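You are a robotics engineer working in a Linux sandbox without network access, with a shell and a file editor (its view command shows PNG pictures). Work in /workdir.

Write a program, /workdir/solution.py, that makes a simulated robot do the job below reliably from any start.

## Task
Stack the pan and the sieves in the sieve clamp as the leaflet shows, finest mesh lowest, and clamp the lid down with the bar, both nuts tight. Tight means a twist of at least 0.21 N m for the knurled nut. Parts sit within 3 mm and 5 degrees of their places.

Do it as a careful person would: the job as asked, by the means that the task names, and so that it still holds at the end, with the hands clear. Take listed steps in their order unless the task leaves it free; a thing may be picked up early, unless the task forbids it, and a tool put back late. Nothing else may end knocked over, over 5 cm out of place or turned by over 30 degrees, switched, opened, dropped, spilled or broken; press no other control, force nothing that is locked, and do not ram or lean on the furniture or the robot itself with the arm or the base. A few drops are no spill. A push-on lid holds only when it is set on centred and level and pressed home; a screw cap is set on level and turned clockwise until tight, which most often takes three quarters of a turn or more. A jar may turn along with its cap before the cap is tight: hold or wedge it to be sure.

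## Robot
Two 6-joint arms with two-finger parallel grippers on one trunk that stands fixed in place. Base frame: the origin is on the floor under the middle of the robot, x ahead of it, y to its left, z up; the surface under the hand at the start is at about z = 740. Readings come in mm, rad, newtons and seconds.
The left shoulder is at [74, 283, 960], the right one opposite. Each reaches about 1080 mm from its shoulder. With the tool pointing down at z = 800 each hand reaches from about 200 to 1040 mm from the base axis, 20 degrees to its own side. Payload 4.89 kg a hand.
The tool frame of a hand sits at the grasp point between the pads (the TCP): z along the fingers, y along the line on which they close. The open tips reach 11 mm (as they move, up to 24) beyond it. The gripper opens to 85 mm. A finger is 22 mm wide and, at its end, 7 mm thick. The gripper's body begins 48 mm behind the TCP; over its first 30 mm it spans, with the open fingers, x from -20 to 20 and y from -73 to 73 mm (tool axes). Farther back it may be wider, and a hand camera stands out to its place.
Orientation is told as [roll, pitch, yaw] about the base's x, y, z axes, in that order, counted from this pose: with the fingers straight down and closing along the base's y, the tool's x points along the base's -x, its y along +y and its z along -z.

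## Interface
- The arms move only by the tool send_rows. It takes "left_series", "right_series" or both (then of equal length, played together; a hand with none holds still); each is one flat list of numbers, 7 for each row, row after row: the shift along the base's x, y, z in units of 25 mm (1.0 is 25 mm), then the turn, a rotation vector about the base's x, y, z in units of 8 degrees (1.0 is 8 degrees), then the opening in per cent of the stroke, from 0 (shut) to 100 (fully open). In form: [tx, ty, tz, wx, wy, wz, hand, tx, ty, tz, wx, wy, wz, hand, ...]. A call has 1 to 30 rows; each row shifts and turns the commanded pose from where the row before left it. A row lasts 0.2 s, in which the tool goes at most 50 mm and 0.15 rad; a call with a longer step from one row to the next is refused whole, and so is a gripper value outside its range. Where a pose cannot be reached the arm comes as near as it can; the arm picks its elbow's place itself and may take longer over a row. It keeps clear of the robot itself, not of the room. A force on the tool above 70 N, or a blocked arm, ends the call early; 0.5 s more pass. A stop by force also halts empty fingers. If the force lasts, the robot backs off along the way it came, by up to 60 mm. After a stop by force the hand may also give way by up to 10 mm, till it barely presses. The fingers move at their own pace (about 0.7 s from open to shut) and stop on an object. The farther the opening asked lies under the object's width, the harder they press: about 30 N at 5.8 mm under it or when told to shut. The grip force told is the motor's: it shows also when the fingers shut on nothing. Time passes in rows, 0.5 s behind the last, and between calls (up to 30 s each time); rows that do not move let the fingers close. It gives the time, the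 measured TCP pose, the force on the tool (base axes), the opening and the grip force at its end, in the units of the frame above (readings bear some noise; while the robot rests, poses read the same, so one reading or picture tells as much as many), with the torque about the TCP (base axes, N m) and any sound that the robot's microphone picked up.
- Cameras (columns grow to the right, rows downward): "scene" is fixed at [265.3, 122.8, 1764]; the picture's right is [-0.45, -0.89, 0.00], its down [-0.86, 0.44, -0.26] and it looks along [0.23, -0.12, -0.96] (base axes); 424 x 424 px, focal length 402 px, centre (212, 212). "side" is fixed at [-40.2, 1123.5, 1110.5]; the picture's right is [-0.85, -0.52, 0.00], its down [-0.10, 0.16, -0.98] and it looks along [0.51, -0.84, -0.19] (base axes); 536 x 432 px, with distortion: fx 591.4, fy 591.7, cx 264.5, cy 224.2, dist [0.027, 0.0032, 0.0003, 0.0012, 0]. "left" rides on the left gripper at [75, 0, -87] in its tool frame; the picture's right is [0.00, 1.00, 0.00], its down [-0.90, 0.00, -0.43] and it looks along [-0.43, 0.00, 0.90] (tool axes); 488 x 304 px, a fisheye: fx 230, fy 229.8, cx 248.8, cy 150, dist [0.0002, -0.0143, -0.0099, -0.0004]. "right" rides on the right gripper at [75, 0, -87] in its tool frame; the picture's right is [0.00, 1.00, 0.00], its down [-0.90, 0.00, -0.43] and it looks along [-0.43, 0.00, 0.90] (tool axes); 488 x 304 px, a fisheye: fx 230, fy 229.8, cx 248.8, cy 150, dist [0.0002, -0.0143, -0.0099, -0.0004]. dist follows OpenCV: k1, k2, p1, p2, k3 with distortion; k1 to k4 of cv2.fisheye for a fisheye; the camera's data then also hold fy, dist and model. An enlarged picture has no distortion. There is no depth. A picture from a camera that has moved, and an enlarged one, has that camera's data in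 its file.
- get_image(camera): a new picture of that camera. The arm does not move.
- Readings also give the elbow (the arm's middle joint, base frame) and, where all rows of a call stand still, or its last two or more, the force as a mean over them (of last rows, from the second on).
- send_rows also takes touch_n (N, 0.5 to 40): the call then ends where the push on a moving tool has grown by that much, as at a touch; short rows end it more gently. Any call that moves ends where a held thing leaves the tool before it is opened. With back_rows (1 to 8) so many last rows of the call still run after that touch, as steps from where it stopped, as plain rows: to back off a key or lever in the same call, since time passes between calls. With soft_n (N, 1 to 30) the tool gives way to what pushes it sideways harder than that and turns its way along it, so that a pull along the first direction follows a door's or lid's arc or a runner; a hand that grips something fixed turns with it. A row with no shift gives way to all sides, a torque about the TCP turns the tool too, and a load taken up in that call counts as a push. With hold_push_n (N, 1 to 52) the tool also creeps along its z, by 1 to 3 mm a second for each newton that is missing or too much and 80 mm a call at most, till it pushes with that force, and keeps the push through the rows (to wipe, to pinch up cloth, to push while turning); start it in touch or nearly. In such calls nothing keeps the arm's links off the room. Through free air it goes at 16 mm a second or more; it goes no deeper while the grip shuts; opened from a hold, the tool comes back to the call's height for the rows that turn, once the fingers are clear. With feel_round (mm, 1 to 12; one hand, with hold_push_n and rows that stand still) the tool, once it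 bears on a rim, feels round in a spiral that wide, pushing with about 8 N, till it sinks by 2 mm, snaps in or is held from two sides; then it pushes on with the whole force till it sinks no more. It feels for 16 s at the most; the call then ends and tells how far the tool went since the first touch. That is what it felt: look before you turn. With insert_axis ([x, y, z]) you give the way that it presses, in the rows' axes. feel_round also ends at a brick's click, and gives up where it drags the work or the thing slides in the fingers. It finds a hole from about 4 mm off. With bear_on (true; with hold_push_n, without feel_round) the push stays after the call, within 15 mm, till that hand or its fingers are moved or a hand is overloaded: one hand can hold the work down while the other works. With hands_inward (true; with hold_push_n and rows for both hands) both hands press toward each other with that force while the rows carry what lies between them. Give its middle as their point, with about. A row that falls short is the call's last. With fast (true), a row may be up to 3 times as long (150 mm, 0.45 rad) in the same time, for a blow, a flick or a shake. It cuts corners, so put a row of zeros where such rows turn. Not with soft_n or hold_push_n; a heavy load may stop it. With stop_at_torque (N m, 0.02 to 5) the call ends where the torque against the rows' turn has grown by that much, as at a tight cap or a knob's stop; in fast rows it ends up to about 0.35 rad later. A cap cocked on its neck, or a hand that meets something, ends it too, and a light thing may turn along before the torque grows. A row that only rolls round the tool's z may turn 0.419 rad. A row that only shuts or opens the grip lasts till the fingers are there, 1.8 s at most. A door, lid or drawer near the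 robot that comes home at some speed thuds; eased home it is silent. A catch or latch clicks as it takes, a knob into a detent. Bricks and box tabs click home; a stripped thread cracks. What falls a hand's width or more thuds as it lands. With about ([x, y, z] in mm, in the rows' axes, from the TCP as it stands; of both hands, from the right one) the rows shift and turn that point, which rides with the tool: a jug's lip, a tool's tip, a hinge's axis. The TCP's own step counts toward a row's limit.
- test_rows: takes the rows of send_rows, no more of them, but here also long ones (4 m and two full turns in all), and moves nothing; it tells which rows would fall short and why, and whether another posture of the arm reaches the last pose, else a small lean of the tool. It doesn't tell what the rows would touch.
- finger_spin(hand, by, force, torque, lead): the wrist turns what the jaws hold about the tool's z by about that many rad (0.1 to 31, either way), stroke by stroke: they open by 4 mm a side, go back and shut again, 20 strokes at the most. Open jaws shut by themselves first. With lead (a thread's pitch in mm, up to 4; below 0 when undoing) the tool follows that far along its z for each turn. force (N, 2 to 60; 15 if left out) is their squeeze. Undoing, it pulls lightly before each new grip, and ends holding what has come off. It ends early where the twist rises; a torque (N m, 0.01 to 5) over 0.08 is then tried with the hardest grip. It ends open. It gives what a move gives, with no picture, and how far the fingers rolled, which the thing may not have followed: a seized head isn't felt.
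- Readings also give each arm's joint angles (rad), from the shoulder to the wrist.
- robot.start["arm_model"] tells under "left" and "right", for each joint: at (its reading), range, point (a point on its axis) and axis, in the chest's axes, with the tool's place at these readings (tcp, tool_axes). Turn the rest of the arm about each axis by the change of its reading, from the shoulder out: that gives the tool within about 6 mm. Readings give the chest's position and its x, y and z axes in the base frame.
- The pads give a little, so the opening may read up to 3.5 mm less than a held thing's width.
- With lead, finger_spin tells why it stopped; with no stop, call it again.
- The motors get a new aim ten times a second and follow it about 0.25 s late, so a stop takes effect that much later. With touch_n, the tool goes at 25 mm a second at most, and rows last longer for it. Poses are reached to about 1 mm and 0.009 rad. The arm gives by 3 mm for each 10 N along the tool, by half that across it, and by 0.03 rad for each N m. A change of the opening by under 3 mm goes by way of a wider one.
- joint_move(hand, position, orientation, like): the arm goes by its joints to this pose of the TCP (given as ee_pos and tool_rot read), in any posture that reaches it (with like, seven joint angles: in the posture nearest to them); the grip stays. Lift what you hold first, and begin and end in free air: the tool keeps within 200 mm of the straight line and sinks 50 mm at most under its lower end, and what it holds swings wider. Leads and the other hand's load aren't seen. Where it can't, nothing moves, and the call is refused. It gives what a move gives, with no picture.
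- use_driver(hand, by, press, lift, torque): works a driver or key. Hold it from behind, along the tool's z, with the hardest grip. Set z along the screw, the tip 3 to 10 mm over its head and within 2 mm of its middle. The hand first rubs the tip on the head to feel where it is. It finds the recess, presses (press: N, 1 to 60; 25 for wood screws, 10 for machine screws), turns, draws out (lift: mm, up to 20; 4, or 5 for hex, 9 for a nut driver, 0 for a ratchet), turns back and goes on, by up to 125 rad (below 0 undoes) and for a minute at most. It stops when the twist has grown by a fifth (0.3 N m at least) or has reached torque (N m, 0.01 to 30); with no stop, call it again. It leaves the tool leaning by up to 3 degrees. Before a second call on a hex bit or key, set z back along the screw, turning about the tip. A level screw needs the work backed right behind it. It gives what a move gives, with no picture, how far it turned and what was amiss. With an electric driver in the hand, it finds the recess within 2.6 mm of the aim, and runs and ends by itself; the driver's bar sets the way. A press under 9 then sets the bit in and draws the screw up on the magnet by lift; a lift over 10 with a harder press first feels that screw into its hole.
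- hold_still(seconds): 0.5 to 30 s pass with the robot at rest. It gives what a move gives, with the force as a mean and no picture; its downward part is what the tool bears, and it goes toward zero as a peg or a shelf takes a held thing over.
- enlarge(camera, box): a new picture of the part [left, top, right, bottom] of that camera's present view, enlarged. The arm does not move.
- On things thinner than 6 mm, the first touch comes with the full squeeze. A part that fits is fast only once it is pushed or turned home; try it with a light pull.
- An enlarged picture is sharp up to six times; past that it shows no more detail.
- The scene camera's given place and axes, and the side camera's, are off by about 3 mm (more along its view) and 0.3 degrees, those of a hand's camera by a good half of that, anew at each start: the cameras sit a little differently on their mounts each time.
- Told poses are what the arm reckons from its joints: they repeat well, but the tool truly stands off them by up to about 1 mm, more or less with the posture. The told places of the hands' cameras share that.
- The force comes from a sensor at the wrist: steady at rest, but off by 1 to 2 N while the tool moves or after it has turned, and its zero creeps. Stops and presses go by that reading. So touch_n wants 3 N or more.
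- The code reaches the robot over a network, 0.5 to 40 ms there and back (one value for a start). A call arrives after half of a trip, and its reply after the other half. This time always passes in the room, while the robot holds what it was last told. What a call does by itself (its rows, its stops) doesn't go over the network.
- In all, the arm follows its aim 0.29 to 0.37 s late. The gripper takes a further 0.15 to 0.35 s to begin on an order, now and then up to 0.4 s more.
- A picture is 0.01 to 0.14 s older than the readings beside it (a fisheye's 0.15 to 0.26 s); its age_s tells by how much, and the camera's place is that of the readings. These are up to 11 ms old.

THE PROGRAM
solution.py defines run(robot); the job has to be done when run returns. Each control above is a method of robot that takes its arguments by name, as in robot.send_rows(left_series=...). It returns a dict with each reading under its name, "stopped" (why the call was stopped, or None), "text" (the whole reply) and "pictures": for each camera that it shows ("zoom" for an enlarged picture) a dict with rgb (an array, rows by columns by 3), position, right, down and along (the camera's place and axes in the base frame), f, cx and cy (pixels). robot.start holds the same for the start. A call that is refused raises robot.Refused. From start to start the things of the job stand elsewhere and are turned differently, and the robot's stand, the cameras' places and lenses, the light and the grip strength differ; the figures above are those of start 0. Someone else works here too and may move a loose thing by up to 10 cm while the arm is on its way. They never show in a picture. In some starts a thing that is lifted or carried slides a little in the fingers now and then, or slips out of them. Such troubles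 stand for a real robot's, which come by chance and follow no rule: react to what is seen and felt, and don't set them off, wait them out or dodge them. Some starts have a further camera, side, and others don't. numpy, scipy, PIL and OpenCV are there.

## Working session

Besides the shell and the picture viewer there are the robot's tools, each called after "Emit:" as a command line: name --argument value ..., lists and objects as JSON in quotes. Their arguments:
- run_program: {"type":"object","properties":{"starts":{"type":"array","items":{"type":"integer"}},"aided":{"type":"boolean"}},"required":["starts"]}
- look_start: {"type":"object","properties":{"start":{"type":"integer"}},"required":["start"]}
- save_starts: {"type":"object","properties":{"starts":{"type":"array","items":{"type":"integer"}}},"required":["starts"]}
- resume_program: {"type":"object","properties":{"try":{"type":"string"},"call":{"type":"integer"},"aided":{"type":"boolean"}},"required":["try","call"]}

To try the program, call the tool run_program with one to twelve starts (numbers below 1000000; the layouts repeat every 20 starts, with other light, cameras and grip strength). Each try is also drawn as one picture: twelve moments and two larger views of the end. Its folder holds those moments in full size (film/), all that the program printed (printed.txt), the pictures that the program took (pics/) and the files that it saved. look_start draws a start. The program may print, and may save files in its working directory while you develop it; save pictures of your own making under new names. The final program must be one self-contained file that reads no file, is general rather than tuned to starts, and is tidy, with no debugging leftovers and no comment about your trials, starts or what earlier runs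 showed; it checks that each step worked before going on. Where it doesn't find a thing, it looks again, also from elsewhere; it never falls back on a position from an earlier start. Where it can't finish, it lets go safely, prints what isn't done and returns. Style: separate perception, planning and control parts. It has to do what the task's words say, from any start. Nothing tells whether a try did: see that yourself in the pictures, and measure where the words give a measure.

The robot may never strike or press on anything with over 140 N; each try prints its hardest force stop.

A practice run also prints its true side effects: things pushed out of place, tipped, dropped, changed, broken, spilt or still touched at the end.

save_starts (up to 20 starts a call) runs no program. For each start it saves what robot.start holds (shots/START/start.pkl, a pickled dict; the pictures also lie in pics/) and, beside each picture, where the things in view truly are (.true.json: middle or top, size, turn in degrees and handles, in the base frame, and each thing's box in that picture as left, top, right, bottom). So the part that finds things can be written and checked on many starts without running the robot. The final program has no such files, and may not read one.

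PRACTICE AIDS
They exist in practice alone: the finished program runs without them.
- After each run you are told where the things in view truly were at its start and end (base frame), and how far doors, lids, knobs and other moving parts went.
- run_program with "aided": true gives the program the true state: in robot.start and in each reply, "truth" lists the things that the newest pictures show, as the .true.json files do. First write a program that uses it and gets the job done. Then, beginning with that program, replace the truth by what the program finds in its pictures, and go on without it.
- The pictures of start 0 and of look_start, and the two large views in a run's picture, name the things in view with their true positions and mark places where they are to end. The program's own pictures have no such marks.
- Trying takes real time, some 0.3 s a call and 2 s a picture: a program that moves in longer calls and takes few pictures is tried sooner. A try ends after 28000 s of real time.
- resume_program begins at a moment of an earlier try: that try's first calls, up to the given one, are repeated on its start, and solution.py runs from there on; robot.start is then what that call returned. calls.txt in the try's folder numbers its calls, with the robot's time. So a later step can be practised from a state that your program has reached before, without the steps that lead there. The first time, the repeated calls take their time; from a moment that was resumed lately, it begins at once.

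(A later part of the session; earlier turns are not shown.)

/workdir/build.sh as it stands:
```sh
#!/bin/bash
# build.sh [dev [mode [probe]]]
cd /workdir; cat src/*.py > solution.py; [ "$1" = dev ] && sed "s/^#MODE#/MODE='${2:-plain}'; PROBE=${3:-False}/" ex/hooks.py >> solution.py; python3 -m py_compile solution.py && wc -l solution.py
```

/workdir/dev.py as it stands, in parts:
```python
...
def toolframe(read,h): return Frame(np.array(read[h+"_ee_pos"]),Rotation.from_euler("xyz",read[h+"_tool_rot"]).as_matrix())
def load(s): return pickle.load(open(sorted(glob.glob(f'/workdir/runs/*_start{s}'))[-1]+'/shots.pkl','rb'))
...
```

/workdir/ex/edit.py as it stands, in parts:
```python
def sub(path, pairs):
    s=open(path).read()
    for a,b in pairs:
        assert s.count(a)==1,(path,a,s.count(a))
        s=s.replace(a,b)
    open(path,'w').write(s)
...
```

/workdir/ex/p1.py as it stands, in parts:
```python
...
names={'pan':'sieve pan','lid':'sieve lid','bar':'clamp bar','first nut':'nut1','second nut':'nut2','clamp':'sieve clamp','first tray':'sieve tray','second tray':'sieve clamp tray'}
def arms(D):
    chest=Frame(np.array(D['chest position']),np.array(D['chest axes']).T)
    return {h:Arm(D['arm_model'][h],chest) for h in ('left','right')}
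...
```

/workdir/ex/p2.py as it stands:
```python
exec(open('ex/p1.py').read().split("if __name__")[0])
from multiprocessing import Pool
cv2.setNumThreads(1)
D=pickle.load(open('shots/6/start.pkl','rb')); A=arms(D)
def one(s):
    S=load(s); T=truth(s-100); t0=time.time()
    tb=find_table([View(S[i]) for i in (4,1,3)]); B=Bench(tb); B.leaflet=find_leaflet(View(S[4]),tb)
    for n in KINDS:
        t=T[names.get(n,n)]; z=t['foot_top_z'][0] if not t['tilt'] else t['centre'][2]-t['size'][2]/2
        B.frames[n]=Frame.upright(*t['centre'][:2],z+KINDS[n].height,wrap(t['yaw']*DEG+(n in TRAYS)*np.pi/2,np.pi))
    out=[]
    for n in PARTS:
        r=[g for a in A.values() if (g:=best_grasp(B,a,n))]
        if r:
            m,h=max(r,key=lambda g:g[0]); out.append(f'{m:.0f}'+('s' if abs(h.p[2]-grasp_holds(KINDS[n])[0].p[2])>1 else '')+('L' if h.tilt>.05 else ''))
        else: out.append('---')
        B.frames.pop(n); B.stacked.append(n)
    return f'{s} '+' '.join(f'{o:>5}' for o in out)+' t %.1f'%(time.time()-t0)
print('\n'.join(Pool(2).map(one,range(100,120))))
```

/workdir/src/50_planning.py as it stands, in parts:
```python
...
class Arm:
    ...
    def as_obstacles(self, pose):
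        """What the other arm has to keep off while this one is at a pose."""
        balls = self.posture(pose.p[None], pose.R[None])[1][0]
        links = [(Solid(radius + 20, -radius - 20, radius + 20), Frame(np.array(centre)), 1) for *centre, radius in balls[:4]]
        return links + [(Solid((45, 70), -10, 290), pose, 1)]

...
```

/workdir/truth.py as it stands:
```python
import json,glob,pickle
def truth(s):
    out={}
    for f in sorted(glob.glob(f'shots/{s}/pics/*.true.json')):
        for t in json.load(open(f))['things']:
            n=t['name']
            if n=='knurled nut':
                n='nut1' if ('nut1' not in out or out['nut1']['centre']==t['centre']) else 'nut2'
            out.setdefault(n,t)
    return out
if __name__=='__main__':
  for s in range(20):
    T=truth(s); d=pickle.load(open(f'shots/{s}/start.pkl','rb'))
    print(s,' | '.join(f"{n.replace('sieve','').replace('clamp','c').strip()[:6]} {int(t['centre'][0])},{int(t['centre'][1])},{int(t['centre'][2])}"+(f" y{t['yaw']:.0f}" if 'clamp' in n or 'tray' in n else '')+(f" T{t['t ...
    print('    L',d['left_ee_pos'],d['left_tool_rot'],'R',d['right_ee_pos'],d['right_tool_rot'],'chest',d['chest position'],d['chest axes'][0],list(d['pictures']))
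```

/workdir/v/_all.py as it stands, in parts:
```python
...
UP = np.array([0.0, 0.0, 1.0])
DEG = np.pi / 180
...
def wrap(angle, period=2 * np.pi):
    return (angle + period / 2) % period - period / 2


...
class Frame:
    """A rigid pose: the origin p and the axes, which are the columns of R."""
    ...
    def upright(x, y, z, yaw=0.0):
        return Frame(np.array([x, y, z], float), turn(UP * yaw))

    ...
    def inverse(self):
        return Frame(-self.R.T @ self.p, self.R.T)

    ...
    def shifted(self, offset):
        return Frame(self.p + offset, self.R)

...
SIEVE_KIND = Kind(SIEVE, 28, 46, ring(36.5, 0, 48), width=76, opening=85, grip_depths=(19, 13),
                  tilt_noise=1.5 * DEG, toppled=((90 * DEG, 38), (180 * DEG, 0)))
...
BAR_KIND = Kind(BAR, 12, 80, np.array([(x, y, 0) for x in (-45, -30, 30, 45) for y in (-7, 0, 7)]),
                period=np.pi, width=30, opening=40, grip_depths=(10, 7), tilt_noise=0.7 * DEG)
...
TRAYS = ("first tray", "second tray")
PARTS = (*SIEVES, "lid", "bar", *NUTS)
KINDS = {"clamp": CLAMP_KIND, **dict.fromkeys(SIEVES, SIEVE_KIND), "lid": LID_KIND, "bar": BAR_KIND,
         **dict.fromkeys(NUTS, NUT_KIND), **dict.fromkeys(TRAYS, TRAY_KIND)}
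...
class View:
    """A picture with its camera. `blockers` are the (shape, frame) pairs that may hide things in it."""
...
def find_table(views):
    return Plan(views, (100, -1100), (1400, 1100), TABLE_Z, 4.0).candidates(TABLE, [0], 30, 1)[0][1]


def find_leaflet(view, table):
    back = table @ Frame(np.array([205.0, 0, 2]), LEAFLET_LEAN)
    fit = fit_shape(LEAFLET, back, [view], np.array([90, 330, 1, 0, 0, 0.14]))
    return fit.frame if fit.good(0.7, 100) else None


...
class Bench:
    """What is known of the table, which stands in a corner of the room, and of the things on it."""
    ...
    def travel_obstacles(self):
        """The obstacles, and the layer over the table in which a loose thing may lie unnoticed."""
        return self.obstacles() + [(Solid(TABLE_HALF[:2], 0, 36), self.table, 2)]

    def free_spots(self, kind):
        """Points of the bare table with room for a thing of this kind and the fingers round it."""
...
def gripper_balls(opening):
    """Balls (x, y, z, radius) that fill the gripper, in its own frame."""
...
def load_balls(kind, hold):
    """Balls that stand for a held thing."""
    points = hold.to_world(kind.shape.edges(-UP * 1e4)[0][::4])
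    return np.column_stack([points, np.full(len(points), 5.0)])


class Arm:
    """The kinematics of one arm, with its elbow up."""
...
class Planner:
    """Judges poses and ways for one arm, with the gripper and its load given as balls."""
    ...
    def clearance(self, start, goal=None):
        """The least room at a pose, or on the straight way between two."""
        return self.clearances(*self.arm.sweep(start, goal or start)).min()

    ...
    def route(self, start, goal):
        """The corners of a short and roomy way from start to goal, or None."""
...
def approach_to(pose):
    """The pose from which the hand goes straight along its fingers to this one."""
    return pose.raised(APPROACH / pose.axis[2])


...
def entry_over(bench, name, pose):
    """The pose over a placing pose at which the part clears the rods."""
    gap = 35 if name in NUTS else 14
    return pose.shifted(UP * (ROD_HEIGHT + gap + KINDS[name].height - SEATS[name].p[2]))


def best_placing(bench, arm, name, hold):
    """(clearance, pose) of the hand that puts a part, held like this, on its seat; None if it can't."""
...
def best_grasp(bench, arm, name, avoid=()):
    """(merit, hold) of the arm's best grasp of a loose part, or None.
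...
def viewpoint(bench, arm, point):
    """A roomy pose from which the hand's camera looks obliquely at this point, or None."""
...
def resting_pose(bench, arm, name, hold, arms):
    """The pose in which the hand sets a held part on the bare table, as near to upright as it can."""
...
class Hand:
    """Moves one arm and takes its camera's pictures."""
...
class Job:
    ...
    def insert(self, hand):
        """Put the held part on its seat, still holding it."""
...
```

```bash
cd /workdir && cat src/70_job.py
```

```text
# ======================================================================================
# Control: the job
# ======================================================================================

ATTEMPTS = 8
SNUG_TORQUE = 0.25
TIGHT_TORQUES = (0.4, 0.4, 0.35, 0.3)   # N m, stroke by stroke: a weak grip slips before the first is reached


class Job:
    def __init__(self, robot):
        self.robot = robot
        self.hands = [Hand(robot, side) for side in ("left", "right")]
        self.arms = [hand.arm for hand in self.hands]
        for hand, other in zip(self.hands, self.hands[::-1]):
            hand.arm.neighbour = other.arm.as_obstacles(other.rest)
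        self.calibrated = [hand for hand in self.hands if hand.calibrate()]
        self.bench = Bench(find_table([View(robot.start["pictures"][camera]) for camera in ("scene", "left", "right")]))
        self.overview = []          # the scene camera's latest views
        self.doubted = {"clamp"}    # things that are to be looked for anew
        self.misleading = []        # places at which the scene camera showed what was not there
        self.failed_grasps = []
        self.tight = set()

    # ---- Moving about ----

    def bring(self, hand, goal):
        """Take a hand to a pose, with the other one out of the way."""
        for other in self.hands:
            if other is not hand:
                self.park(other)
        hand.travel(goal, self.bench.travel_obstacles())

    def park(self, hand):
        if not hand.is_at(hand.rest):
            hand.travel(hand.rest, self.bench.travel_obstacles())

    # ---- Finding things ----

    def survey(self):
        """Find all loose things anew, by the scene camera with the arms out of its way."""
        bench = self.bench
        for hand in self.hands:
            self.park(hand)
        whole = View(self.robot.get_image(camera="scene")["pictures"]["scene"])
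        bench.leaflet = find_leaflet(whole, bench.table) or bench.leaflet
        tile = whole.size // 3 + 8
        corners = itertools.product(*(np.linspace(0, room, 3).astype(int) for room in whole.size - tile))
        boxes = [[int(side) for side in (*corner, *(corner + tile))] for corner in corners]
        self.overview = [View(self.robot.enlarge(camera="scene", box=box)["pictures"]["zoom"]) for box in boxes]
        bench.frames = {} if "clamp" in self.doubted else {"clamp": bench.frames["clamp"]}
        sought = self.missing()
        self.take_in(self.overview, self.misleading)
        bench.surveyed = {name: bench.frames[name] for name in sought if name in bench.frames}
        self.doubted.clear()

    def missing(self):
        elsewhere = [*self.bench.frames, *self.bench.stacked, *(hand.load for hand in self.hands)]
        return [name for name in KINDS if name not in elsewhere]

    def take_in(self, views, barred=()):
        """Note where the views show things whose places are not known, the clamp first."""
        bench, own = self.bench, [list(view.blockers) for view in views]
        for names in (["clamp"], list(KINDS)):
            for view, blockers in zip(views, own):
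                view.blockers = blockers + bench.blockers(but=None)
            wanted = [name for name in self.missing() if name in names]
            bench.frames.update(find_things(wanted, views, bench.table, [*bench.taken_places(), *barred]))

    def search_table(self, name):
        """Look for a thing that the scene camera does not show, from over the table."""
        for x, y in itertools.product((-260, -20), (-400, -130, 130, 400)):
            pose = Frame.upright(*self.bench.table.to_world([x, y, 290]))
            for hand in self.hands[::1 if pose.p[1] > 0 else -1]:
                if Planner(hand.arm, hand.body(), self.bench.obstacles()).clearance(pose) > 15:
                    self.bring(hand, pose)
                    self.take_in([hand.look(pose.p + [70, 0, -290], 280)])
                    break
            if name in self.bench.frames:
                return
        raise self.not_there(name)

    def search_likely(self, name):
        """Look for a missing part in the clamp, and where the scene camera shows its colour."""
        bench = self.bench
        blots = find_blots(name, self.overview, bench.table, bench.taken_places()) if KINDS[name].toppled else []
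        for frame in (bench.seat(name), *blots):
            bench.frames[name] = frame
            try:
                return self.inspect(name)
            except Setback:
                del bench.frames[name]
                self.doubted.discard(name)

    def ensure_known(self, name):
        if self.doubted:
            self.survey()
        for wanted, look in (("clamp", self.search_table), (name, self.search_likely), (name, self.search_table)):
            if wanted in self.missing():
                look(wanted)

    def not_there(self, name):
        self.doubted.add(name)
        if name in self.bench.surveyed:
            self.misleading.append(self.bench.surveyed[name].p)
        return Setback(f"the {name} is not where it was looked for")

    def refit(self, name, view, spread):
        """Measure a thing that is within the spread of where it is thought to be."""
        frame = self.bench.frames[name]
        spread[5] *= bool(KINDS[name].period or frame.tilt > TOPPLED_TILT)
        self.accept(name, fit_shape(self.bench.shape(name), frame, [view], spread), view)

    def accept(self, name, fit, view):
        """Note a thing's measured place, if the fit is a good one."""
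        bench, kind = self.bench, KINDS[name]
        if not fit.good(0.55 if name == "clamp" else 0.65):
            raise self.not_there(name)
        frame = fit.frame.unrolled(8 * DEG * (name == "bar")).levelled(kind.tilt_noise)
        bench.note(name, turned_to_labels(frame, view) if kind is SIEVE_KIND else frame)

    def inspect(self, name):
        """Measure a loose part from near by, if possible with the hand that is to take it."""
        bench, kind = self.bench, KINDS[name]
        for hand in [hand for _, hand, _ in self.grasps(name)] + self.hands:
            pose = viewpoint(bench, hand.arm, bench.frames[name].p)
            if pose:
                self.bring(hand, pose)
                hand.set_opening(FULL_OPENING)
                if hand not in self.calibrated and hand.calibrate():
                    self.calibrated.append(hand)
                view = hand.look(bench.frames[name].p, kind.radius + 30, bench.blockers(but=name))
                fit = fit_part(kind, bench.frames[name], [view])
                if np.linalg.norm(fit.frame.p - bench.seat(name).p) > 14 and not has_colour(name, fit.frame, [view]):
                    raise self.not_there(name)
                return self.accept(name, fit, view)
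        raise Setback(f"the {name} is out of reach")

    # ---- Picking up and setting down ----

    def grasps(self, name):
        """(merit, hand, hold) for each hand that can take a part, the best first."""
        options = []
        for hand in self.hands:
            grasp = best_grasp(self.bench, hand.arm, name, self.failed_grasps)
            if grasp:
                options.append((grasp[0] + 8 * (not hand.is_at(hand.rest)), hand, grasp[1]))
        return sorted(options, key=lambda option: -option[0])

    def drag(self, name):
        """Slide a part that has no room round it to where it has."""
        bench, kind = self.bench, KINDS[name]
        self.failed_grasps = []
        if bench.frames[name].p[2] > TABLE_Z + 45 or bench.frames[name].tilt > TOPPLED_TILT:
            raise Setback(f"the {name} can be neither grasped nor slid as it lies")
        for hand in self.hands:
            plan = best_drag(bench, hand.arm, name, self.arms)
            if plan:
                pose, shift = plan
                hand.set_opening(kind.width - DRAG_OVERLAP)
                self.bring(hand, pose.raised(APPROACH))
                hand.feel(-UP * (APPROACH + 6), 4)
                hand.press(6, shift)
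                hand.go(hand.pose.raised(APPROACH), stride=15)
                bench.frames[name] = bench.frames[name].shifted(shift)
                return
        raise Setback(f"there is no room for the fingers round the {name}")

    def hover(self, name):
        """Take the best hand over a part. Returns the hand and the hold that it is to have."""
        bench, kind = self.bench, KINDS[name]
        self.inspect(name)
        for _ in range(4):
            if not (grasps := self.grasps(name)):
                self.drag(name)
                self.inspect(name)
                continue
            _, hand, hold = grasps[0]
            hand.set_opening(kind.opening)
            self.bring(hand, approach_to(bench.frames[name] @ hold.inverse()))
            view = hand.look(bench.frames[name].p, kind.radius + 8, bench.blockers(but=name))
            self.refit(name, view, leeway(xy=3, z=4, tilt=0.04, yaw=0.03))
            if abs(wrap((bench.frames[name] @ hold.inverse()).yaw - hand.pose.yaw)) < 5 * DEG:
                return hand, hold
        raise Setback(f"no grasp of the {name} was found")

    def pick(self, name):
        """Take up a loose part and measure how it lies in the hand. Returns that hand."""
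        bench, kind = self.bench, KINDS[name]
        hand, hold = self.hover(name)
        grasp = bench.frames[name] @ hold.inverse()
        hand.go(grasp.raised(APPROACH - 10))
        hand.feel(grasp.p - hand.pose.p, 5)
        if np.linalg.norm(grasp.p - hand.pose.p) > 2.5:
            self.failed_grasps.append(grasp)
            raise Setback(f"the fingers did not get down round the {name}")
        hand.set_opening(0)
        if abs(hand.width - kind.width) > 4.5:
            raise Setback(f"the fingers did not close on the {name}")
        hand.load, hand.hold = name, hold
        del bench.frames[name]
        self.failed_grasps = []
        hand.go(hand.pose.shifted(UP * APPROACH), stride=12)
        self.measure_hold(hand)
        return hand

    def measure_hold(self, hand, view=None):
        """Find how the held part lies in the hand now. The pads leave it free only in their own plane."""
        kind = KINDS[hand.load]
        view = (view or hand.look(hand.held.p, kind.radius + 6)).within(hand.pose)
        for slide, swing in ((3, 0.05), (12, 0.4)):
            spread = np.array([slide, 1, slide, 0, swing, 0.01 * bool(kind.period)])
            fit = fit_shape(kind.shape, hand.hold, [view], spread)
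            if fit.good(0.75):
                hold = fit.frame.levelled(kind.tilt_noise)
                hand.hold = turned_to_labels(hold, view) if kind is SIEVE_KIND else hold
                return
        raise Setback(f"the {hand.load} cannot be made out in the hand")

    def release(self, hand):
        """Open the fingers round the held part and draw them up clear of it."""
        hand.set_opening(KINDS[hand.load].opening)
        hand.go(approach_to(hand.pose), stride=15)

    def set_aside(self, hand):
        """Set the held part on the bare table, from where it can be taken up better."""
        bench, name = self.bench, hand.load
        pose = resting_pose(bench, hand.arm, name, hand.hold, self.arms)
        if pose is None:
            raise Setback(f"there is no free place for the {name}")
        self.bring(hand, pose.shifted(UP * APPROACH))
        hand.feel(-UP * (APPROACH + 8), 4)
        if hand.pose.p[2] > pose.p[2] + 10:
            self.doubted.add(name)
            raise Setback(f"something lies where the {name} was to be set down")
        bench.frames[name] = pose @ hand.hold
        self.release(hand)

    # ---- Putting parts into the clamp ----

    def placing(self, hand):
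        option = best_placing(self.bench, hand.arm, hand.load, hand.hold)
        if option is None:
            raise Setback(f"the {hand.load} cannot be put in as it is held")
        return option[1]

    def check_clamp(self, hand):
        """Measure the clamp from above: by its plate, then more finely by the tip of the nearer rod."""
        bench = self.bench
        held, (_, tip) = [(KINDS[hand.load].shape, hand.held)], bench.rod_tip(hand.eye)
        view = hand.look(np.vstack([bench.frames["clamp"].p + ring(95, 0, 8), tip.p]), 20, held)
        self.refit("clamp", view, leeway(xy=14, yaw=0.06))
        offset = sight(*bench.rod_tip(hand.eye), view)
        if offset is not None:
            bench.frames["clamp"] = bench.frames["clamp"].shifted(offset)

    def sight_seat(self, hand):
        """How far the held part's seat is off its expected place. The hold is measured in the same picture."""
        bench, name, kind = self.bench, hand.load, KINDS[hand.load]
        if name in NUTS or name == "bar":
            shape, mark, radius = *bench.rod_tip(bench.seat(name).p if name in NUTS else hand.eye), 12
        elif name == "pan":
            shape, mark, radius = CLAMP, bench.frames["clamp"], 50
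        else:
            shape, mark, radius = SIEVE, bench.seat(bench.stacked[-1]), 40
        view = hand.look(np.vstack([mark.p + ring(radius, 0, 8), hand.held.p + ring(kind.radius - 6, 0, 8)]), 8)
        self.measure_hold(hand, view)
        view.blockers.append((kind.shape, hand.held))
        offset = sight(shape, mark, view)
        if offset is None:
            raise Setback(f"the seat of the {name} cannot be made out")
        if shape is SIEVE:   # the play is used to keep the stack on the clamp's axis
            offset -= unit(offset) * min(np.linalg.norm(offset), NEST_PLAY)
        return offset

    def insert(self, hand):
        """Put the held part on its seat, still holding it."""
        bench, name = self.bench, hand.load
        aside = np.zeros(3)
        entry = entry_over(bench, name, self.placing(hand))
        if name == "bar":   # it would hide the rods from the camera
            aside = entry.R[:, 1] * 32 * np.sign(entry.R[:, 1] @ (hand.arm.base - entry.p))
        self.bring(hand, entry.shifted(aside))
        self.check_clamp(hand)
        drop = ROD_HEIGHT - BAR_TOP + 12 if name == "bar" else NEST_DEPTH
        for _ in range(3):
            entry = entry_over(bench, name, self.placing(hand)).shifted(aside)
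            over = self.placing(hand).shifted(aside + UP * (drop + (14 if name == "bar" else 33)))
            hand.go(*([entry, over] if hand.pose.p[2] > over.p[2] + 10 else [over]))
            offset = self.sight_seat(hand)
            pose = self.placing(hand).shifted(offset)
            hand.go(pose.shifted(UP * (drop + 12)), pose.shifted(UP * (drop + 3)), stride=15)
            hand.feel(-UP * (drop + 5), 5)
            hand.press(8)
            if hand.pose.p[2] - pose.p[2] > 2.5:
                hand.press(8, feel_round=2.5)
            if hand.pose.p[2] - pose.p[2] < 2.5:
                return
            hand.go(hand.pose.shifted(UP * (drop + 6)), stride=12)
        raise Setback(f"the {name} does not go down on its seat")

    def check_seated(self, hand, name):
        """Look whether a part that was let go sits where it should; if it doesn't, it is loose again."""
        bench = self.bench
        bench.frames[name] = bench.seat(name)
        self.refit(name, hand.look(bench.seat(name).p, KINDS[name].radius + 8), leeway(xy=5, z=6, tilt=0.12, yaw=0.03))
        if not bench.is_seated(name):
            raise Setback(f"the {name} sits askew")

    def fetch(self, name):
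        """Get a part into a hand in a way that suits its seat. Returns that hand."""
        hand = next((hand for hand in self.hands if hand.load == name), None)
        for _ in range(6):
            hand = hand or self.pick(name)
            if best_placing(self.bench, hand.arm, name, hand.hold):
                return hand
            self.set_aside(hand)
            hand = None
        raise Setback(f"the {name} could not be taken in a way that suits its seat")

    def install(self, name):
        bench = self.bench
        self.ensure_known(name)
        if not (name in bench.frames and bench.is_seated(name)):
            hand = self.fetch(name)
            self.insert(hand)
            if name in NUTS:
                self.run_down(hand, name)
            else:
                self.release(hand)
                self.check_seated(hand, name)
        bench.frames.pop(name, None)
        bench.stacked.append(name)

    # ---- The nuts ----

    def find_nut(self, hand, name):
        """From over a nut on its rod, measure it. Returns its frame and its height over the bar."""
        middle = self.bench.seat(name).raised(-NUT_TRAVEL / 2)
        fit = fit_shape(NUT, middle, [hand.look(middle.p, 32)], leeway(xy=4, z=NUT_TRAVEL))
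        if not fit.good():
            raise self.not_there(name)
        return fit.frame, fit.frame.p[2] - middle.p[2] + NUT_TRAVEL / 2

    def run_down(self, hand, name):
        """Screw a nut from the rod's tip to just over the bar."""
        over = hand.pose.raised(APPROACH - NUT_TRAVEL)
        hand.spin((NUT_TRAVEL - 0.3) / THREAD_PITCH * 2 * np.pi)
        hand.go(hand.pose.raised(APPROACH), over, stride=15)
        self.find_nut(hand, name)

    def tighten(self, name):
        bench = self.bench
        self.tight.discard(name)
        hold = grasp_holds(NUT_KIND)[0]
        options = [(placing[0] + 20 * (not hand.is_at(hand.rest)), placing[1], hand) for hand in self.hands
                   if (placing := best_placing(bench, hand.arm, name, hold))]
        if not options:
            raise Setback(f"the {name} is out of reach")
        _, pose, hand = max(options, key=lambda option: option[0])
        hand.set_opening(NUT_KIND.opening)
        self.bring(hand, pose.raised(APPROACH - 8))
        nut, gap = self.find_nut(hand, name)
        grasp = nut @ (bench.seat(name).inverse() @ pose)
        hand.go(grasp.raised(20))
        hand.feel(grasp.p - hand.pose.p, 5)
        hand.spin((gap + 1.5) / THREAD_PITCH * 2 * np.pi, SNUG_TORQUE)
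        tight = any(hand.twist(grasp.p, torque) for torque in TIGHT_TORQUES)
        hand.go(hand.pose.raised(APPROACH), stride=15)
        _, gap = self.find_nut(hand, name)
        if not tight or gap > 2.5:
            raise Setback(f"the {name} is not tight on the bar")
        self.tight.add(name)

    # ---- The whole ----

    def back_off(self):
        """After a setback, get the hands free of whatever they touch."""
        for hand in self.hands:
            if not hand.is_at(hand.rest):
                if not hand.load and hand.opening < hand.width - 3:
                    hand.set_opening(min(hand.width + 10, FULL_OPENING))
                hand.go(hand.pose.shifted(UP * 25), stride=12)
        self.doubted.update(name for name in self.missing() if name in PARTS)

    def persist(self, step, name):
        """Do a step, and do it again after a setback."""
        for attempt in range(ATTEMPTS):
            self.bench.setbacks = attempt
            try:
                if attempt:
                    self.back_off()
                return step(name)
            except (Setback, self.robot.Refused) as setback:
                print(f"{name}: {setback}")
        raise Setback(f"gave up on the {name}")

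    def work(self):
        for name in PARTS:
            self.persist(self.install, name)
        for name in NUTS[::-1] * 2:     # in turn and twice, since each nut eases or loads the other
            self.persist(self.tighten, name)

    def leave(self, side):
        """Set down what a hand still holds, and take it away from the work."""
        hand = next(hand for hand in self.hands if hand.side == side)
        if hand.load:
            self.set_aside(hand)
        self.park(hand)

    def undone(self):
        return ([f"the {name} is not in the clamp" for name in PARTS if name not in self.bench.stacked]
                + [f"the {name} is not tight" for name in NUTS if name not in self.tight])


def run(robot):
    job = Job(robot)
    for step, arguments in ((job.work, ()), (job.persist, (job.leave, "left")), (job.persist, (job.leave, "right"))):
        try:
            step(*arguments)
        except Setback as setback:
            print(setback)
    print("Not done: " + "; ".join(job.undone()) if job.undone() else "Done.")
```

```bash
cd /workdir && cat ex/p1.py && echo ------- && cat ex/hooks.py && echo ------ && cat dev.py && echo ----- && cat ex/sum.py && echo ---- && cat ex/edit.py && ls runs/012_start100 runs/018_start146
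```

```text
exec(open('dev.py').read())
names={'pan':'sieve pan','lid':'sieve lid','bar':'clamp bar','first nut':'nut1','second nut':'nut2','clamp':'sieve clamp','first tray':'sieve tray','second tray':'sieve clamp tray'}
def arms(D):
    chest=Frame(np.array(D['chest position']),np.array(D['chest axes']).T)
    return {h:Arm(D['arm_model'][h],chest) for h in ('left','right')}
if __name__=='__main__':
  D=pickle.load(open('shots/6/start.pkl','rb')); A=arms(D)
  for h,a in A.items():
    print(vars(a)); T=toolframe(D,h); ok,b=a.posture(T.p[None],T.R[None]); print(ok,b[0,6],D[h+'_elbow'])
  T=toolframe({'right_ee_pos':(756.4,-368.4,917.2),'right_tool_rot':[0.045,-0.248,1.293]},'right')
  ok,b=A['right'].posture(T.p[None],T.R[None]); print(ok,b[0,:,1]-b[0,:,3])
  for s in range(100,120):
    S=load(s); T=truth(s-100); t0=time.time()
    tb=find_table([View(S[i]) for i in (4,1,3)]); B=Bench(tb); B.leaflet=find_leaflet(View(S[4]),tb)
    for n in KINDS:
        t=T[names.get(n,n)]; z=t['foot_top_z'][0] if not t['tilt'] else t['centre'][2]-t['size'][2]/2
        B.frames[n]=Frame.upright(*t['centre'][:2],z+KINDS[n].height,t['yaw']*DEG)
    out=[]
    for n in PARTS:
        r={h:best_grasp(B,a,n) for h,a in A.items()}; out.append('/'.join('-' if v is None else f'{v[0]:.0f}' for v in r.values()))
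        B.frames.pop(n); B.stacked.append(n)
    print(s,' '.join(out),'t %.1f'%(time.time()-t0))
-------


# ---------------- dev hooks ----------------
import pickle as _pk, time as _tm, traceback as _tb, sys as _sys
np.set_printoptions(precision=1, suppress=True, linewidth=220)
_LOG=[]; _PICS=[]; _ST={}
_fit0=fit_shape; _init0=View.__init__
def _name(shape): return next((k for k,v in globals().items() if v is shape),'CLAMP+')
def _init(self,picture,camera=None,blockers=()):
    _init0(self,picture,camera,blockers); self.idx=len(_PICS)
    _PICS.append({k:picture[k] for k in picture if k in('rgb','position','right','down','along','f','fy','cx','cy','model','dist')})
View.__init__=_init
def _pl(f): return (f.p.copy(),f.R.copy())
def fit_shape(shape,frame,views,spread,tries=2):
    t=_tm.time(); r=_fit0(shape,frame,views,spread,tries); who=_sys._getframe(1).f_code.co_name
    if who not in('find_things','<listcomp>','fit_part'):
        who+='<'+_sys._getframe(2).f_code.co_name
        _LOG.append(dict(who=who,shape=_name(shape),stacked=list(_ST['job'].bench.stacked) if hasattr(_ST.get('job'),'bench') else [],frame=_pl(frame),spread=spread.copy(),fit=_pl(r.frame),support=r.support,count=r.count,
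            views=[(v.idx,_pl(v.camera),[(_name(s),[dict(vars(x)) for x in s.solids],_pl(f)) for s,f in v.blockers]) for v in views]))
        print(f'  fit#{len(_LOG)-1} {who} {_name(shape)} p{r.frame.p} d{r.frame.p-frame.p} tilt {r.frame.tilt/DEG:.1f} yaw {r.frame.yaw/DEG:.1f} sup {r.support:.2f}/{r.count} {_tm.time()-t:.1f}s')
    return r
_fp0=fit_part
def fit_part(kind,frame,views):
    t=_tm.time(); r=_fp0(kind,frame,views)
    _LOG.append(dict(who='inspect',shape=_name(kind.shape),stacked=[],frame=_pl(frame),spread=None,fit=_pl(r.frame),support=r.support,count=r.count,
            views=[(v.idx,_pl(v.camera),[(_name(s),[dict(vars(x)) for x in s.solids],_pl(f)) for s,f in v.blockers]) for v in views]))
    print(f'  fit#{len(_LOG)-1} inspect {_name(kind.shape)} p{r.frame.p} d{r.frame.p-frame.p} tilt {r.frame.tilt/DEG:.1f} yaw {r.frame.yaw/DEG:.1f} sup {r.support:.2f}/{r.count} {_tm.time()-t:.1f}s')
    return r
def _wrap(cls,n,after=None):
    f=getattr(cls,n)
    def g(self,*a,**k):
        if after is None: print(f'{n}',*[getattr(x,'side',x) for x in a if isinstance(x,(str,Hand))],'real %.0f'%(_tm.time()-_ST['t0']))
        if cls is Job: _ST['job']=self
        r=f(self,*a,**k)
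        if after: after(self,a,k,r)
        return r
    setattr(cls,n,g)
def _st(h):
    R=h.reading; return f"{h.side[0]} {h.pose.p} yaw {h.pose.yaw/DEG:.0f} tilt {h.pose.tilt/DEG:.1f} F{R[h.side+'_wrist_force']} w {h.width} t {R['time_s']} {(R['stopped'] or '')[:70]} {R.get('heard','')}"
for _n in ('survey','search_table','search_likely','pick','set_aside','insert','install','tighten','back_off','drag'):
    if hasattr(Job,_n): _wrap(Job,_n)
_wrap(Job,'take_in',lambda s,a,k,r:print('  known',{n[:7]:f.p[:2].round().tolist() for n,f in s.bench.frames.items()},'missing',s.missing()))
_wrap(Job,'measure_hold',lambda s,a,k,r:print('  hold',a[0].hold.p,'tilt %.1f yaw %.1f'%(a[0].hold.tilt/DEG,a[0].hold.yaw/DEG)))
_wrap(Job,'find_nut',lambda s,a,k,r:print('  gap %.1f'%r[1]))
_wrap(Job,'sight_seat',lambda s,a,k,r:print('  offset',r))
_wrap(Hand,'go',lambda s,a,k,r:print('    go',len(a),_st(s),'err',np.round(s.pose.p-a[-1].p,1)))
_wrap(Hand,'feel',lambda s,a,k,r:print('    feel',_st(s)))
_wrap(Hand,'press',lambda s,a,k,r:print('    press',k,_st(s),''))
_wrap(Hand,'set_opening',lambda s,a,k,r:print('    open',a[0],_st(s)))
_wrap(Hand,'twist',lambda s,a,k,r:print('    twist',a[1],r,_ST.get('tw')))
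_send0=Hand.send
def _send(self,steps,**o):
    r=_send0(self,steps,**o)
    if 'stop_at_torque' in o: _ST['tw']=(round(o['stop_at_torque'],2),self.torque,round((self.arm.azimuth(self.pose.p)+0.6-self.arm.unwound_yaw(self.pose))/DEG),r,self.reading[self.side+'_grasp_force'])
    if 'heard' in self.reading['text'] or 'sound' in self.reading['text']: print('SOUND',[l for l in self.reading['text'].split('\n') if 'heard' in l or 'sound' in l])
    return r
Hand.send=_send
_wrap(Hand,'spin',lambda s,a,k,r:print('    spin',a,r,_st(s)))
_work0=Job.work
_pic0=Hand.picture
def _picture(self,box):
    reply=self.robot.enlarge(camera=self.side,box=[int(side) for side in box]); _ST['truth']=reply.get('truth'); return reply['pictures']['zoom']
Hand.picture=_picture
def _nuts():
    T=_ST.get('truth') or []
    if isinstance(T,dict): T=T.get('things',T)
    try: return [(t['centre'],t['yaw'],t['tilt']) for t in T if 'nut' in t['name'] or t['name']=='sieve clamp']
    except Exception: return str(T)[:300]
_wrap(Job,'find_nut',lambda s,a,k,r:print('TRUE',_nuts()) if _ST.get('truth') else None)
def _probe(job):
    _work0(job)
    if not PROBE: return
    hand=next(h for h in job.hands if not h.is_at(h.rest))
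    for name,sgn in ((NUTS[0],-1),(NUTS[1],-1),(NUTS[0],1)):
        hold=grasp_holds(NUT_KIND,0.0)[0]; pl=best_placing(job.bench,hand.arm,name,hold)
        if not pl: continue
        pose=pl[1]; job.bring(hand,pose.raised(APPROACH-8)); nut,_=job.find_nut(hand,name); n0=_nuts()
        grasp=nut@(job.bench.seat(name).inverse()@pose); hand.go(grasp.raised(20),grasp); tq=[hand.reading[hand.side+'_torque'][2]]; hand.set_opening(0)
        tq.append(hand.reading[hand.side+'_torque'][2])
        for k in range(6):
            hand.send([np.array([0,0,0,0,0,sgn*0.015*(1+k)])]); tq.append(hand.reading[hand.side+'_torque'][2])
        g=hand.reading[hand.side+'_grasp_force']
        hand.set_opening(42); hand.go(hand.pose.raised(APPROACH)); job.find_nut(hand,name)
        print('PROBE',name,sgn,g,tq,n0,'->',_nuts())
def _topple(job,name,target):
    global best_grasp
    kind=KINDS[name]; bench=job.bench; bg0=best_grasp
    def rev(bench,arm,name,avoid=()):
        frame=bench.frames[name]; planner=Planner(arm,closing_balls(kind),bench.obstacles(but=[name])); lean=(45 if frame.tilt<1 else 135)*DEG; o=[]
        for hold in grasp_holds(kind,lean)+grasp_holds(kind,-lean):
            pose=frame@hold.inverse()
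            if pose.tilt<53*DEG and (room:=min(planner.clearance(approach_to(pose),pose),planner.clearance(pose,pose.shifted(UP*45))))>1: o.append((room-abs(arm.unwound_yaw(pose)-arm.azimuth(pose.p)),hold))
        return max(o,key=lambda x:x[0],default=None)
    job.ensure_known(name); job.set_aside(job.pick(name))
    for t in (90,180)[:1+(target>90)]:
        best_grasp=rev
        try: hand=job.pick(name)
        finally: best_grasp=bg0
        k=copy.copy(kind); KINDS[name]=k; k.__class__=type('K',(Kind,),{'rests':property(lambda s:[r for r in kind.rests if abs(r[0]-t*DEG)<.01])})
        try: job.set_aside(hand)
        finally: KINDS[name]=kind
    del bench.frames[name]; job.doubted.add(name); print('TOPPLED',name,target)
def _righting(job):
    for name,target in PLAN:
        try: _topple(job,name,target)
        except Setback as e: print('TOPPLE FAILED',e); job.back_off(); continue
        def step(name):
            job.ensure_known(name); job.set_aside(job.fetch(name))
        job.persist(step,name); print('RIGHTED',name)
_travel0=Hand.travel
def _travel(self,goal,obstacles):
    if self.load in _ST.get('drops',{}) and _sys._getframe(2).f_code.co_name=='insert':
        share=_ST['drops'].pop(self.load); corners=Planner(self.arm,self.body(),obstacles).route(self.pose,goal)
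        if corners:
            P=[Frame(p,R) for a,b in zip([self.pose]+corners,corners) for p,R in zip(*self.arm.sweep(a,b,40,0.13))]; n=max(1,int(share*len(P)))
            steps=[a.step_to(b) for a,b in zip([self.pose]+P,P)]; self.send(steps[:n]); name=self.load; print('DROP',name,round(share,2),self.held.p)
            self.opening=min(self.width+8,85); self.load=None; self.send(steps[n:n+3]+[np.zeros(6)]); self.opening=0; self.load=name; self.send([np.zeros(6)])
    return _travel0(self,goal,obstacles)
Hand.travel=_travel
def _work(job):
    rng=np.random.default_rng(int(job.robot.start['pictures']['scene']['rgb'].sum()))
    if MODE=='right':
        global PLAN
        PLAN=[(NUTS[0],180),(SIEVES[rng.integers(7)],180),(NUTS[1],90)]; return _righting(job)
    if MODE=='drop': _ST['drops']={PARTS[i]:rng.uniform(0.05,1) for i in [rng.integers(7),rng.integers(7,9),rng.integers(9,11)]}
    _probe(job)
#MODE#
Job.work=_work
_run0=run
def run(robot):
    _ST['t0']=_tm.time()
    try: _run0(robot)
    except Exception: print(_tb.format_exc())
    finally:
        _pk.dump((_LOG,_PICS),open('log.pkl','wb')); print('END real %.0f cpu %.0f'%(_tm.time()-_ST['t0'],_tm.process_time())); print(' '*2400+'.')
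------
import glob,pickle,sys,time
src=''.join(open(f).read() for f in sorted(glob.glob('/workdir/src/*.py')))
open('/workdir/v/_all.py','w').write(src)
exec(compile(src,'/workdir/v/_all.py','exec'))
sys.path.insert(0,'/workdir')
from sheet import sheet
from truth import truth
np.set_printoptions(precision=2,suppress=True,linewidth=200)
def overlay(view,items,k=2,gamma=0.8):
    im=cv2.resize((255*(view.rgb/255.)**gamma).astype('u1'),None,fx=k,fy=k,interpolation=cv2.INTER_CUBIC)
    for shape,frame in items:
        P,n=view.edges(shape,frame)
        for u in view.project(P): cv2.circle(im,tuple(int(round(((c+.5)*k-.5)*4)) for c in u),5,(255,0,255),-1,cv2.LINE_AA,2)
    return im
def toolframe(read,h): return Frame(np.array(read[h+"_ee_pos"]),Rotation.from_euler("xyz",read[h+"_tool_rot"]).as_matrix())
def load(s): return pickle.load(open(sorted(glob.glob(f'/workdir/runs/*_start{s}'))[-1]+'/shots.pkl','rb'))
def getlog(run):
    run=sorted(glob.glob(f'/workdir/runs/{run}*'))[-1]
    L,P=pickle.load(open(run+'/log.pkl','rb')); return L,P
def logview(e,P,i=0):
    idx,cam,bl=e['views'][i]
    return View(P[idx],Frame(*cam),[(Shape([Solid(**d) for d in sol]),Frame(*f)) for n,sol,f in bl])
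def logshape(e):
    if e['shape']!='CLAMP+': return globals()[e['shape']]
    b=Bench(Frame.upright(0,0,0)); b.stacked=e['stacked']; return b.loaded_clamp()
def showfits(run,ids,cols=3,size=520,gamma=0.8,out='v/a.png',bare=False):
    L,P=getlog(run); ims=[]
    for i in ids:
        e=L[i]; v=logview(e,P); ims.append(overlay(v,[] if bare else [(logshape(e),Frame(*e['fit']))],gamma=gamma))
    sheet(ims,out,cols,size,[f"{i} {L[i]['who']} {L[i]['support']:.2f}" for i in ids])
-----
import sys,glob,re,collections
for d in sorted(glob.glob(f'/workdir/runs/{sys.argv[1]}*')):
    T=open(d+'/printed.txt').read().split('\n'); print('=====',d.split('/')[-1])
    low=collections.defaultdict(list); out=[]
    for l in T:
        m=re.match(r'\s+fit#(\d+) (\S+) (\S+) .* sup ([\d.]+)/(\d+)',l)
        if m: low[m[2].replace('<g','').replace('refit<','')+':'+m[3]].append((float(m[4]),int(m[1]))); continue
        if re.match(r'(install|pick|insert|tighten|back_off|-----)|\s+(go|open|feel|hold|known|offset|press \{\})|^\.?$',l): continue
        out.append(l[:95].strip() if not l.startswith('    spin') else ' '.join(l.split()[:5]))
    o=[]
    for l in out:
        l=re.sub(r' real \d+$','',l)
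        l=l.replace('np.float64','').replace('is not where it was looked for','NOTTHERE').replace('first nut','n1').replace('second nut','n2')
        if l.startswith(('PROBE','TRUE','gap','spin ((35')): continue
        l=re.sub(r'(\d\.\d\d)\d+',r'\1',l)
        o.append(l)
    print(' | '.join(o)[:int(sys.argv[2]) if len(sys.argv)>2 else 1500])
    print('  low:',' '.join(f"{k} {min(v)[0]}#{min(v)[1]}" for k,v in low.items() if min(v)[0]<0.85))
----
def sub(path, pairs):
    s=open(path).read()
    for a,b in pairs:
        assert s.count(a)==1,(path,a,s.count(a))
        s=s.replace(a,b)
    open(path,'w').write(s)
def cut(path,start,end,new):
    s=open(path).read(); i=s.index(start); j=s.index(end,i) if end else len(s)
    open(path,'w').write(s[:i]+new+s[j:])
runs/012_start100:
calls.txt
film
film.png
pics
printed.txt
shots.pkl
solution.py
truth.pkl

runs/018_start146:
calls.txt
film
film.png
log.pkl
pics
printed.txt
solution.py
```

```bash
cd /workdir && sed -i "s#sorted(glob.glob(f'/workdir/runs/\*_start{s}'))\[-1\]+'/shots.pkl'#sorted(glob.glob(f'/workdir/runs/*_start{s}/shots.pkl'))[-1]#" dev.py && python3 - <<'E'
import sys; sys.path.insert(0,'ex')
from edit import sub
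sub('ex/p1.py',[("""    return {h:Arm(D['arm_model'][h],chest) for h in ('left','right')}""","""    A={h:Arm(D['arm_model'][h],chest) for h in ('left','right')}
    if hasattr(Arm,'as_obstacles'):
        A['left'].neighbour=A['right'].as_obstacles(Hand.RESTS['right']); A['right'].neighbour=A['left'].as_obstacles(Hand.RESTS['left'])
    return A""")])
E
time python3 ex/p2.py
```

```text
100   103   103   76s   102   106   78s   106   106   106   106   105 t 12.6
101   104   104   103   103   106   106   106   106  -12s   106  -12s t 9.5
102   103    36    99   103   105   1sL   106   106   ---   106   106 t 8.7
103   103   103    99   103   105   105   106   106   64s  -14s   106 t 11.2
104   103   104    82   104   105   105   106   106   63s   106   106 t 12.5
105   103   102   102   103    94    88   106   106   67s   105   106 t 9.7
106   104   104    96   104   105   105   106   106   106 -31sL  -11s t 8.6
107   102    94   103   104   105    96   104   106   61s   102   105 t 10.1
108   102   102    99   104    91   105    87   106   63s   105    84 t 9.0
109   103   76s    92   103   105   81s   104   106    76   106   106 t 10.5
110   104    93    98   103   106   106   105   106 -30sL    36   102 t 9.7
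111   103    89    98   103   105   106   104   106    93 -26sL   106 t 9.9
112   103   103   104   104   85s   105   103   106   105   105   106 t 9.9
113   102   103    99   103    87   106   106   106   106    78   106 t 8.9
114   103   103    99   104   105   105   104   106    76   106   62s t 9.6
115   102   104   103   104   84s  81sL   105   106   105  -14s    84 t 7.9
116    81   102    99   103   105   106   106   106   106   106   106 t 9.8
117   102   102   103   76s   105    89   104    82    76    75   106 t 10.1
118   103   103   103    89   105   105   106   106   102   106    98 t 8.8
119   103   102   103   104   100    98   106   106    79   106   105 t 11.1
real	1m47.757s
user	3m13.811s
sys	0m2.840s
```

```bash
cd /workdir && cat > ex/p3.py <<'E'
exec(open('ex/p1.py').read().split("if __name__")[0])
from multiprocessing import Pool
cv2.setNumThreads(1)
def one(s):
    D=pickle.load(open(f'shots/{s-100}/start.pkl','rb')); A=arms(D)
    S=load(s); T=truth(s-100); t0=time.time()
    tb=find_table([View(S[i]) for i in (4,1,3)]); B=Bench(tb); out=[]
    for h,a in A.items():
        P=Planner(a,gripper_balls(85),B.travel_obstacles()); r=P.route(toolframe(D,h),Hand.RESTS[h])
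        out.append(f"{h[0]}: st {P.clearance(toolframe(D,h)):.0f} rest {P.clearance(Hand.RESTS[h]):.0f} {'ok' if r else 'NOROUTE'}")
    B.leaflet=find_leaflet(View(S[4]),tb)
    for n in KINDS:
        t=T[names.get(n,n)]; z=t['foot_top_z'][0] if not t['tilt'] else t['centre'][2]-t['size'][2]/2
        B.frames[n]=Frame.upright(*t['centre'][:2],z+KINDS[n].height,wrap(t['yaw']*DEG+(n in TRAYS)*np.pi/2,np.pi))
    out.append(f"spots {len(B.free_spots(SIEVE_KIND))} {len(B.free_spots(BAR_KIND))}")
    for n in PARTS:
        r=[(g,h) for h,a in A.items() if (g:=best_grasp(B,a,n))]
        if r:
            (m,hold),h=max(r,key=lambda g:g[0][0]); a=A[h]; kind=KINDS[n]
            v=viewpoint(B,a,B.frames[n].p); g=B.frames[n]@hold.inverse()
            P=Planner(a,gripper_balls(85),B.travel_obstacles())
            if v is None: out.append(n+':noview')
            elif not P.route(Hand.RESTS[h],v): out.append(n+':r-v')
            elif not Planner(a,gripper_balls(kind.opening),B.travel_obstacles()).route(v,approach_to(g)): out.append(n+':v-g')
            B.frames.pop(n)
            P=Planner(a,np.vstack([gripper_balls(kind.width),load_balls(kind,hold)]),B.travel_obstacles())
            pl=best_placing(B,a,n,hold)
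            goal=entry_over(B,n,pl[1]) if pl else resting_pose(B,a,n,hold,A.values())
            if goal is None: out.append(n+':norest')
            else:
                if not pl: goal=goal.shifted(UP*45)
                if not P.route(g.shifted(UP*45),goal): out.append(n+':g-p')
                if not Planner(a,gripper_balls(kind.opening),B.travel_obstacles()).route(goal,Hand.RESTS[h]): out.append(n+':p-r')
        else: B.frames.pop(n)
        B.stacked.append(n)
    return f'{s} '+' | '.join(out)+' t %.1f'%(time.time()-t0)
print('\n'.join(Pool(2).map(one,range(100,120))))
E
time python3 ex/p3.py
```

```text
100 l: st 30 rest 16 ok | r: st 30 rest 22 ok | spots 192 27 t 16.3
101 l: st 30 rest 16 ok | r: st 30 rest 22 ok | spots 149 20 t 14.3
102 l: st 30 rest 16 ok | r: st 30 rest 22 ok | spots 144 25 t 13.5
103 l: st 30 rest 16 ok | r: st 30 rest 22 ok | spots 164 21 t 14.5
104 l: st 30 rest 16 ok | r: st 30 rest 22 ok | spots 195 45 t 16.9
105 l: st 30 rest 16 ok | r: st 30 rest 22 ok | spots 126 34 t 14.4
106 l: st 30 rest 15 ok | r: st 30 rest 22 ok | spots 170 41 t 13.9
107 l: st 30 rest 16 ok | r: st 25 rest 22 ok | spots 134 30 t 15.2
108 l: st 30 rest 16 ok | r: st 30 rest 22 ok | spots 204 40 t 14.9
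109 l: st 30 rest 16 ok | r: st 30 rest 22 ok | spots 177 21 t 15.2
110 l: st 30 rest 15 ok | r: st 30 rest 22 ok | spots 172 25 t 15.3
111 l: st 30 rest 16 ok | r: st 30 rest 22 ok | spots 179 44 t 15.8
112 l: st 30 rest 16 ok | r: st 30 rest 22 ok | spots 178 32 t 16.0
113 l: st 30 rest 16 ok | r: st 30 rest 22 ok | spots 169 41 t 15.3
114 l: st 30 rest 16 ok | r: st 30 rest 22 ok | spots 203 52 t 17.2
115 l: st 30 rest 16 ok | r: st 30 rest 22 ok | spots 173 35 t 13.6
116 l: st 29 rest 16 ok | r: st 30 rest 22 ok | spots 175 39 t 15.6
117 l: st 30 rest 16 ok | r: st 30 rest 22 ok | spots 180 41 t 17.3
118 l: st 30 rest 16 ok | r: st 30 rest 22 ok | spots 178 31 t 16.0
119 l: st 30 rest 16 ok | r: st 30 rest 22 ok | spots 179 27 t 20.1
real	2m53.422s
user	5m7.048s
sys	0m2.415s
```

```bash
cd /workdir && ./build.sh dev plain True
```

```text
1813 solution.py
```

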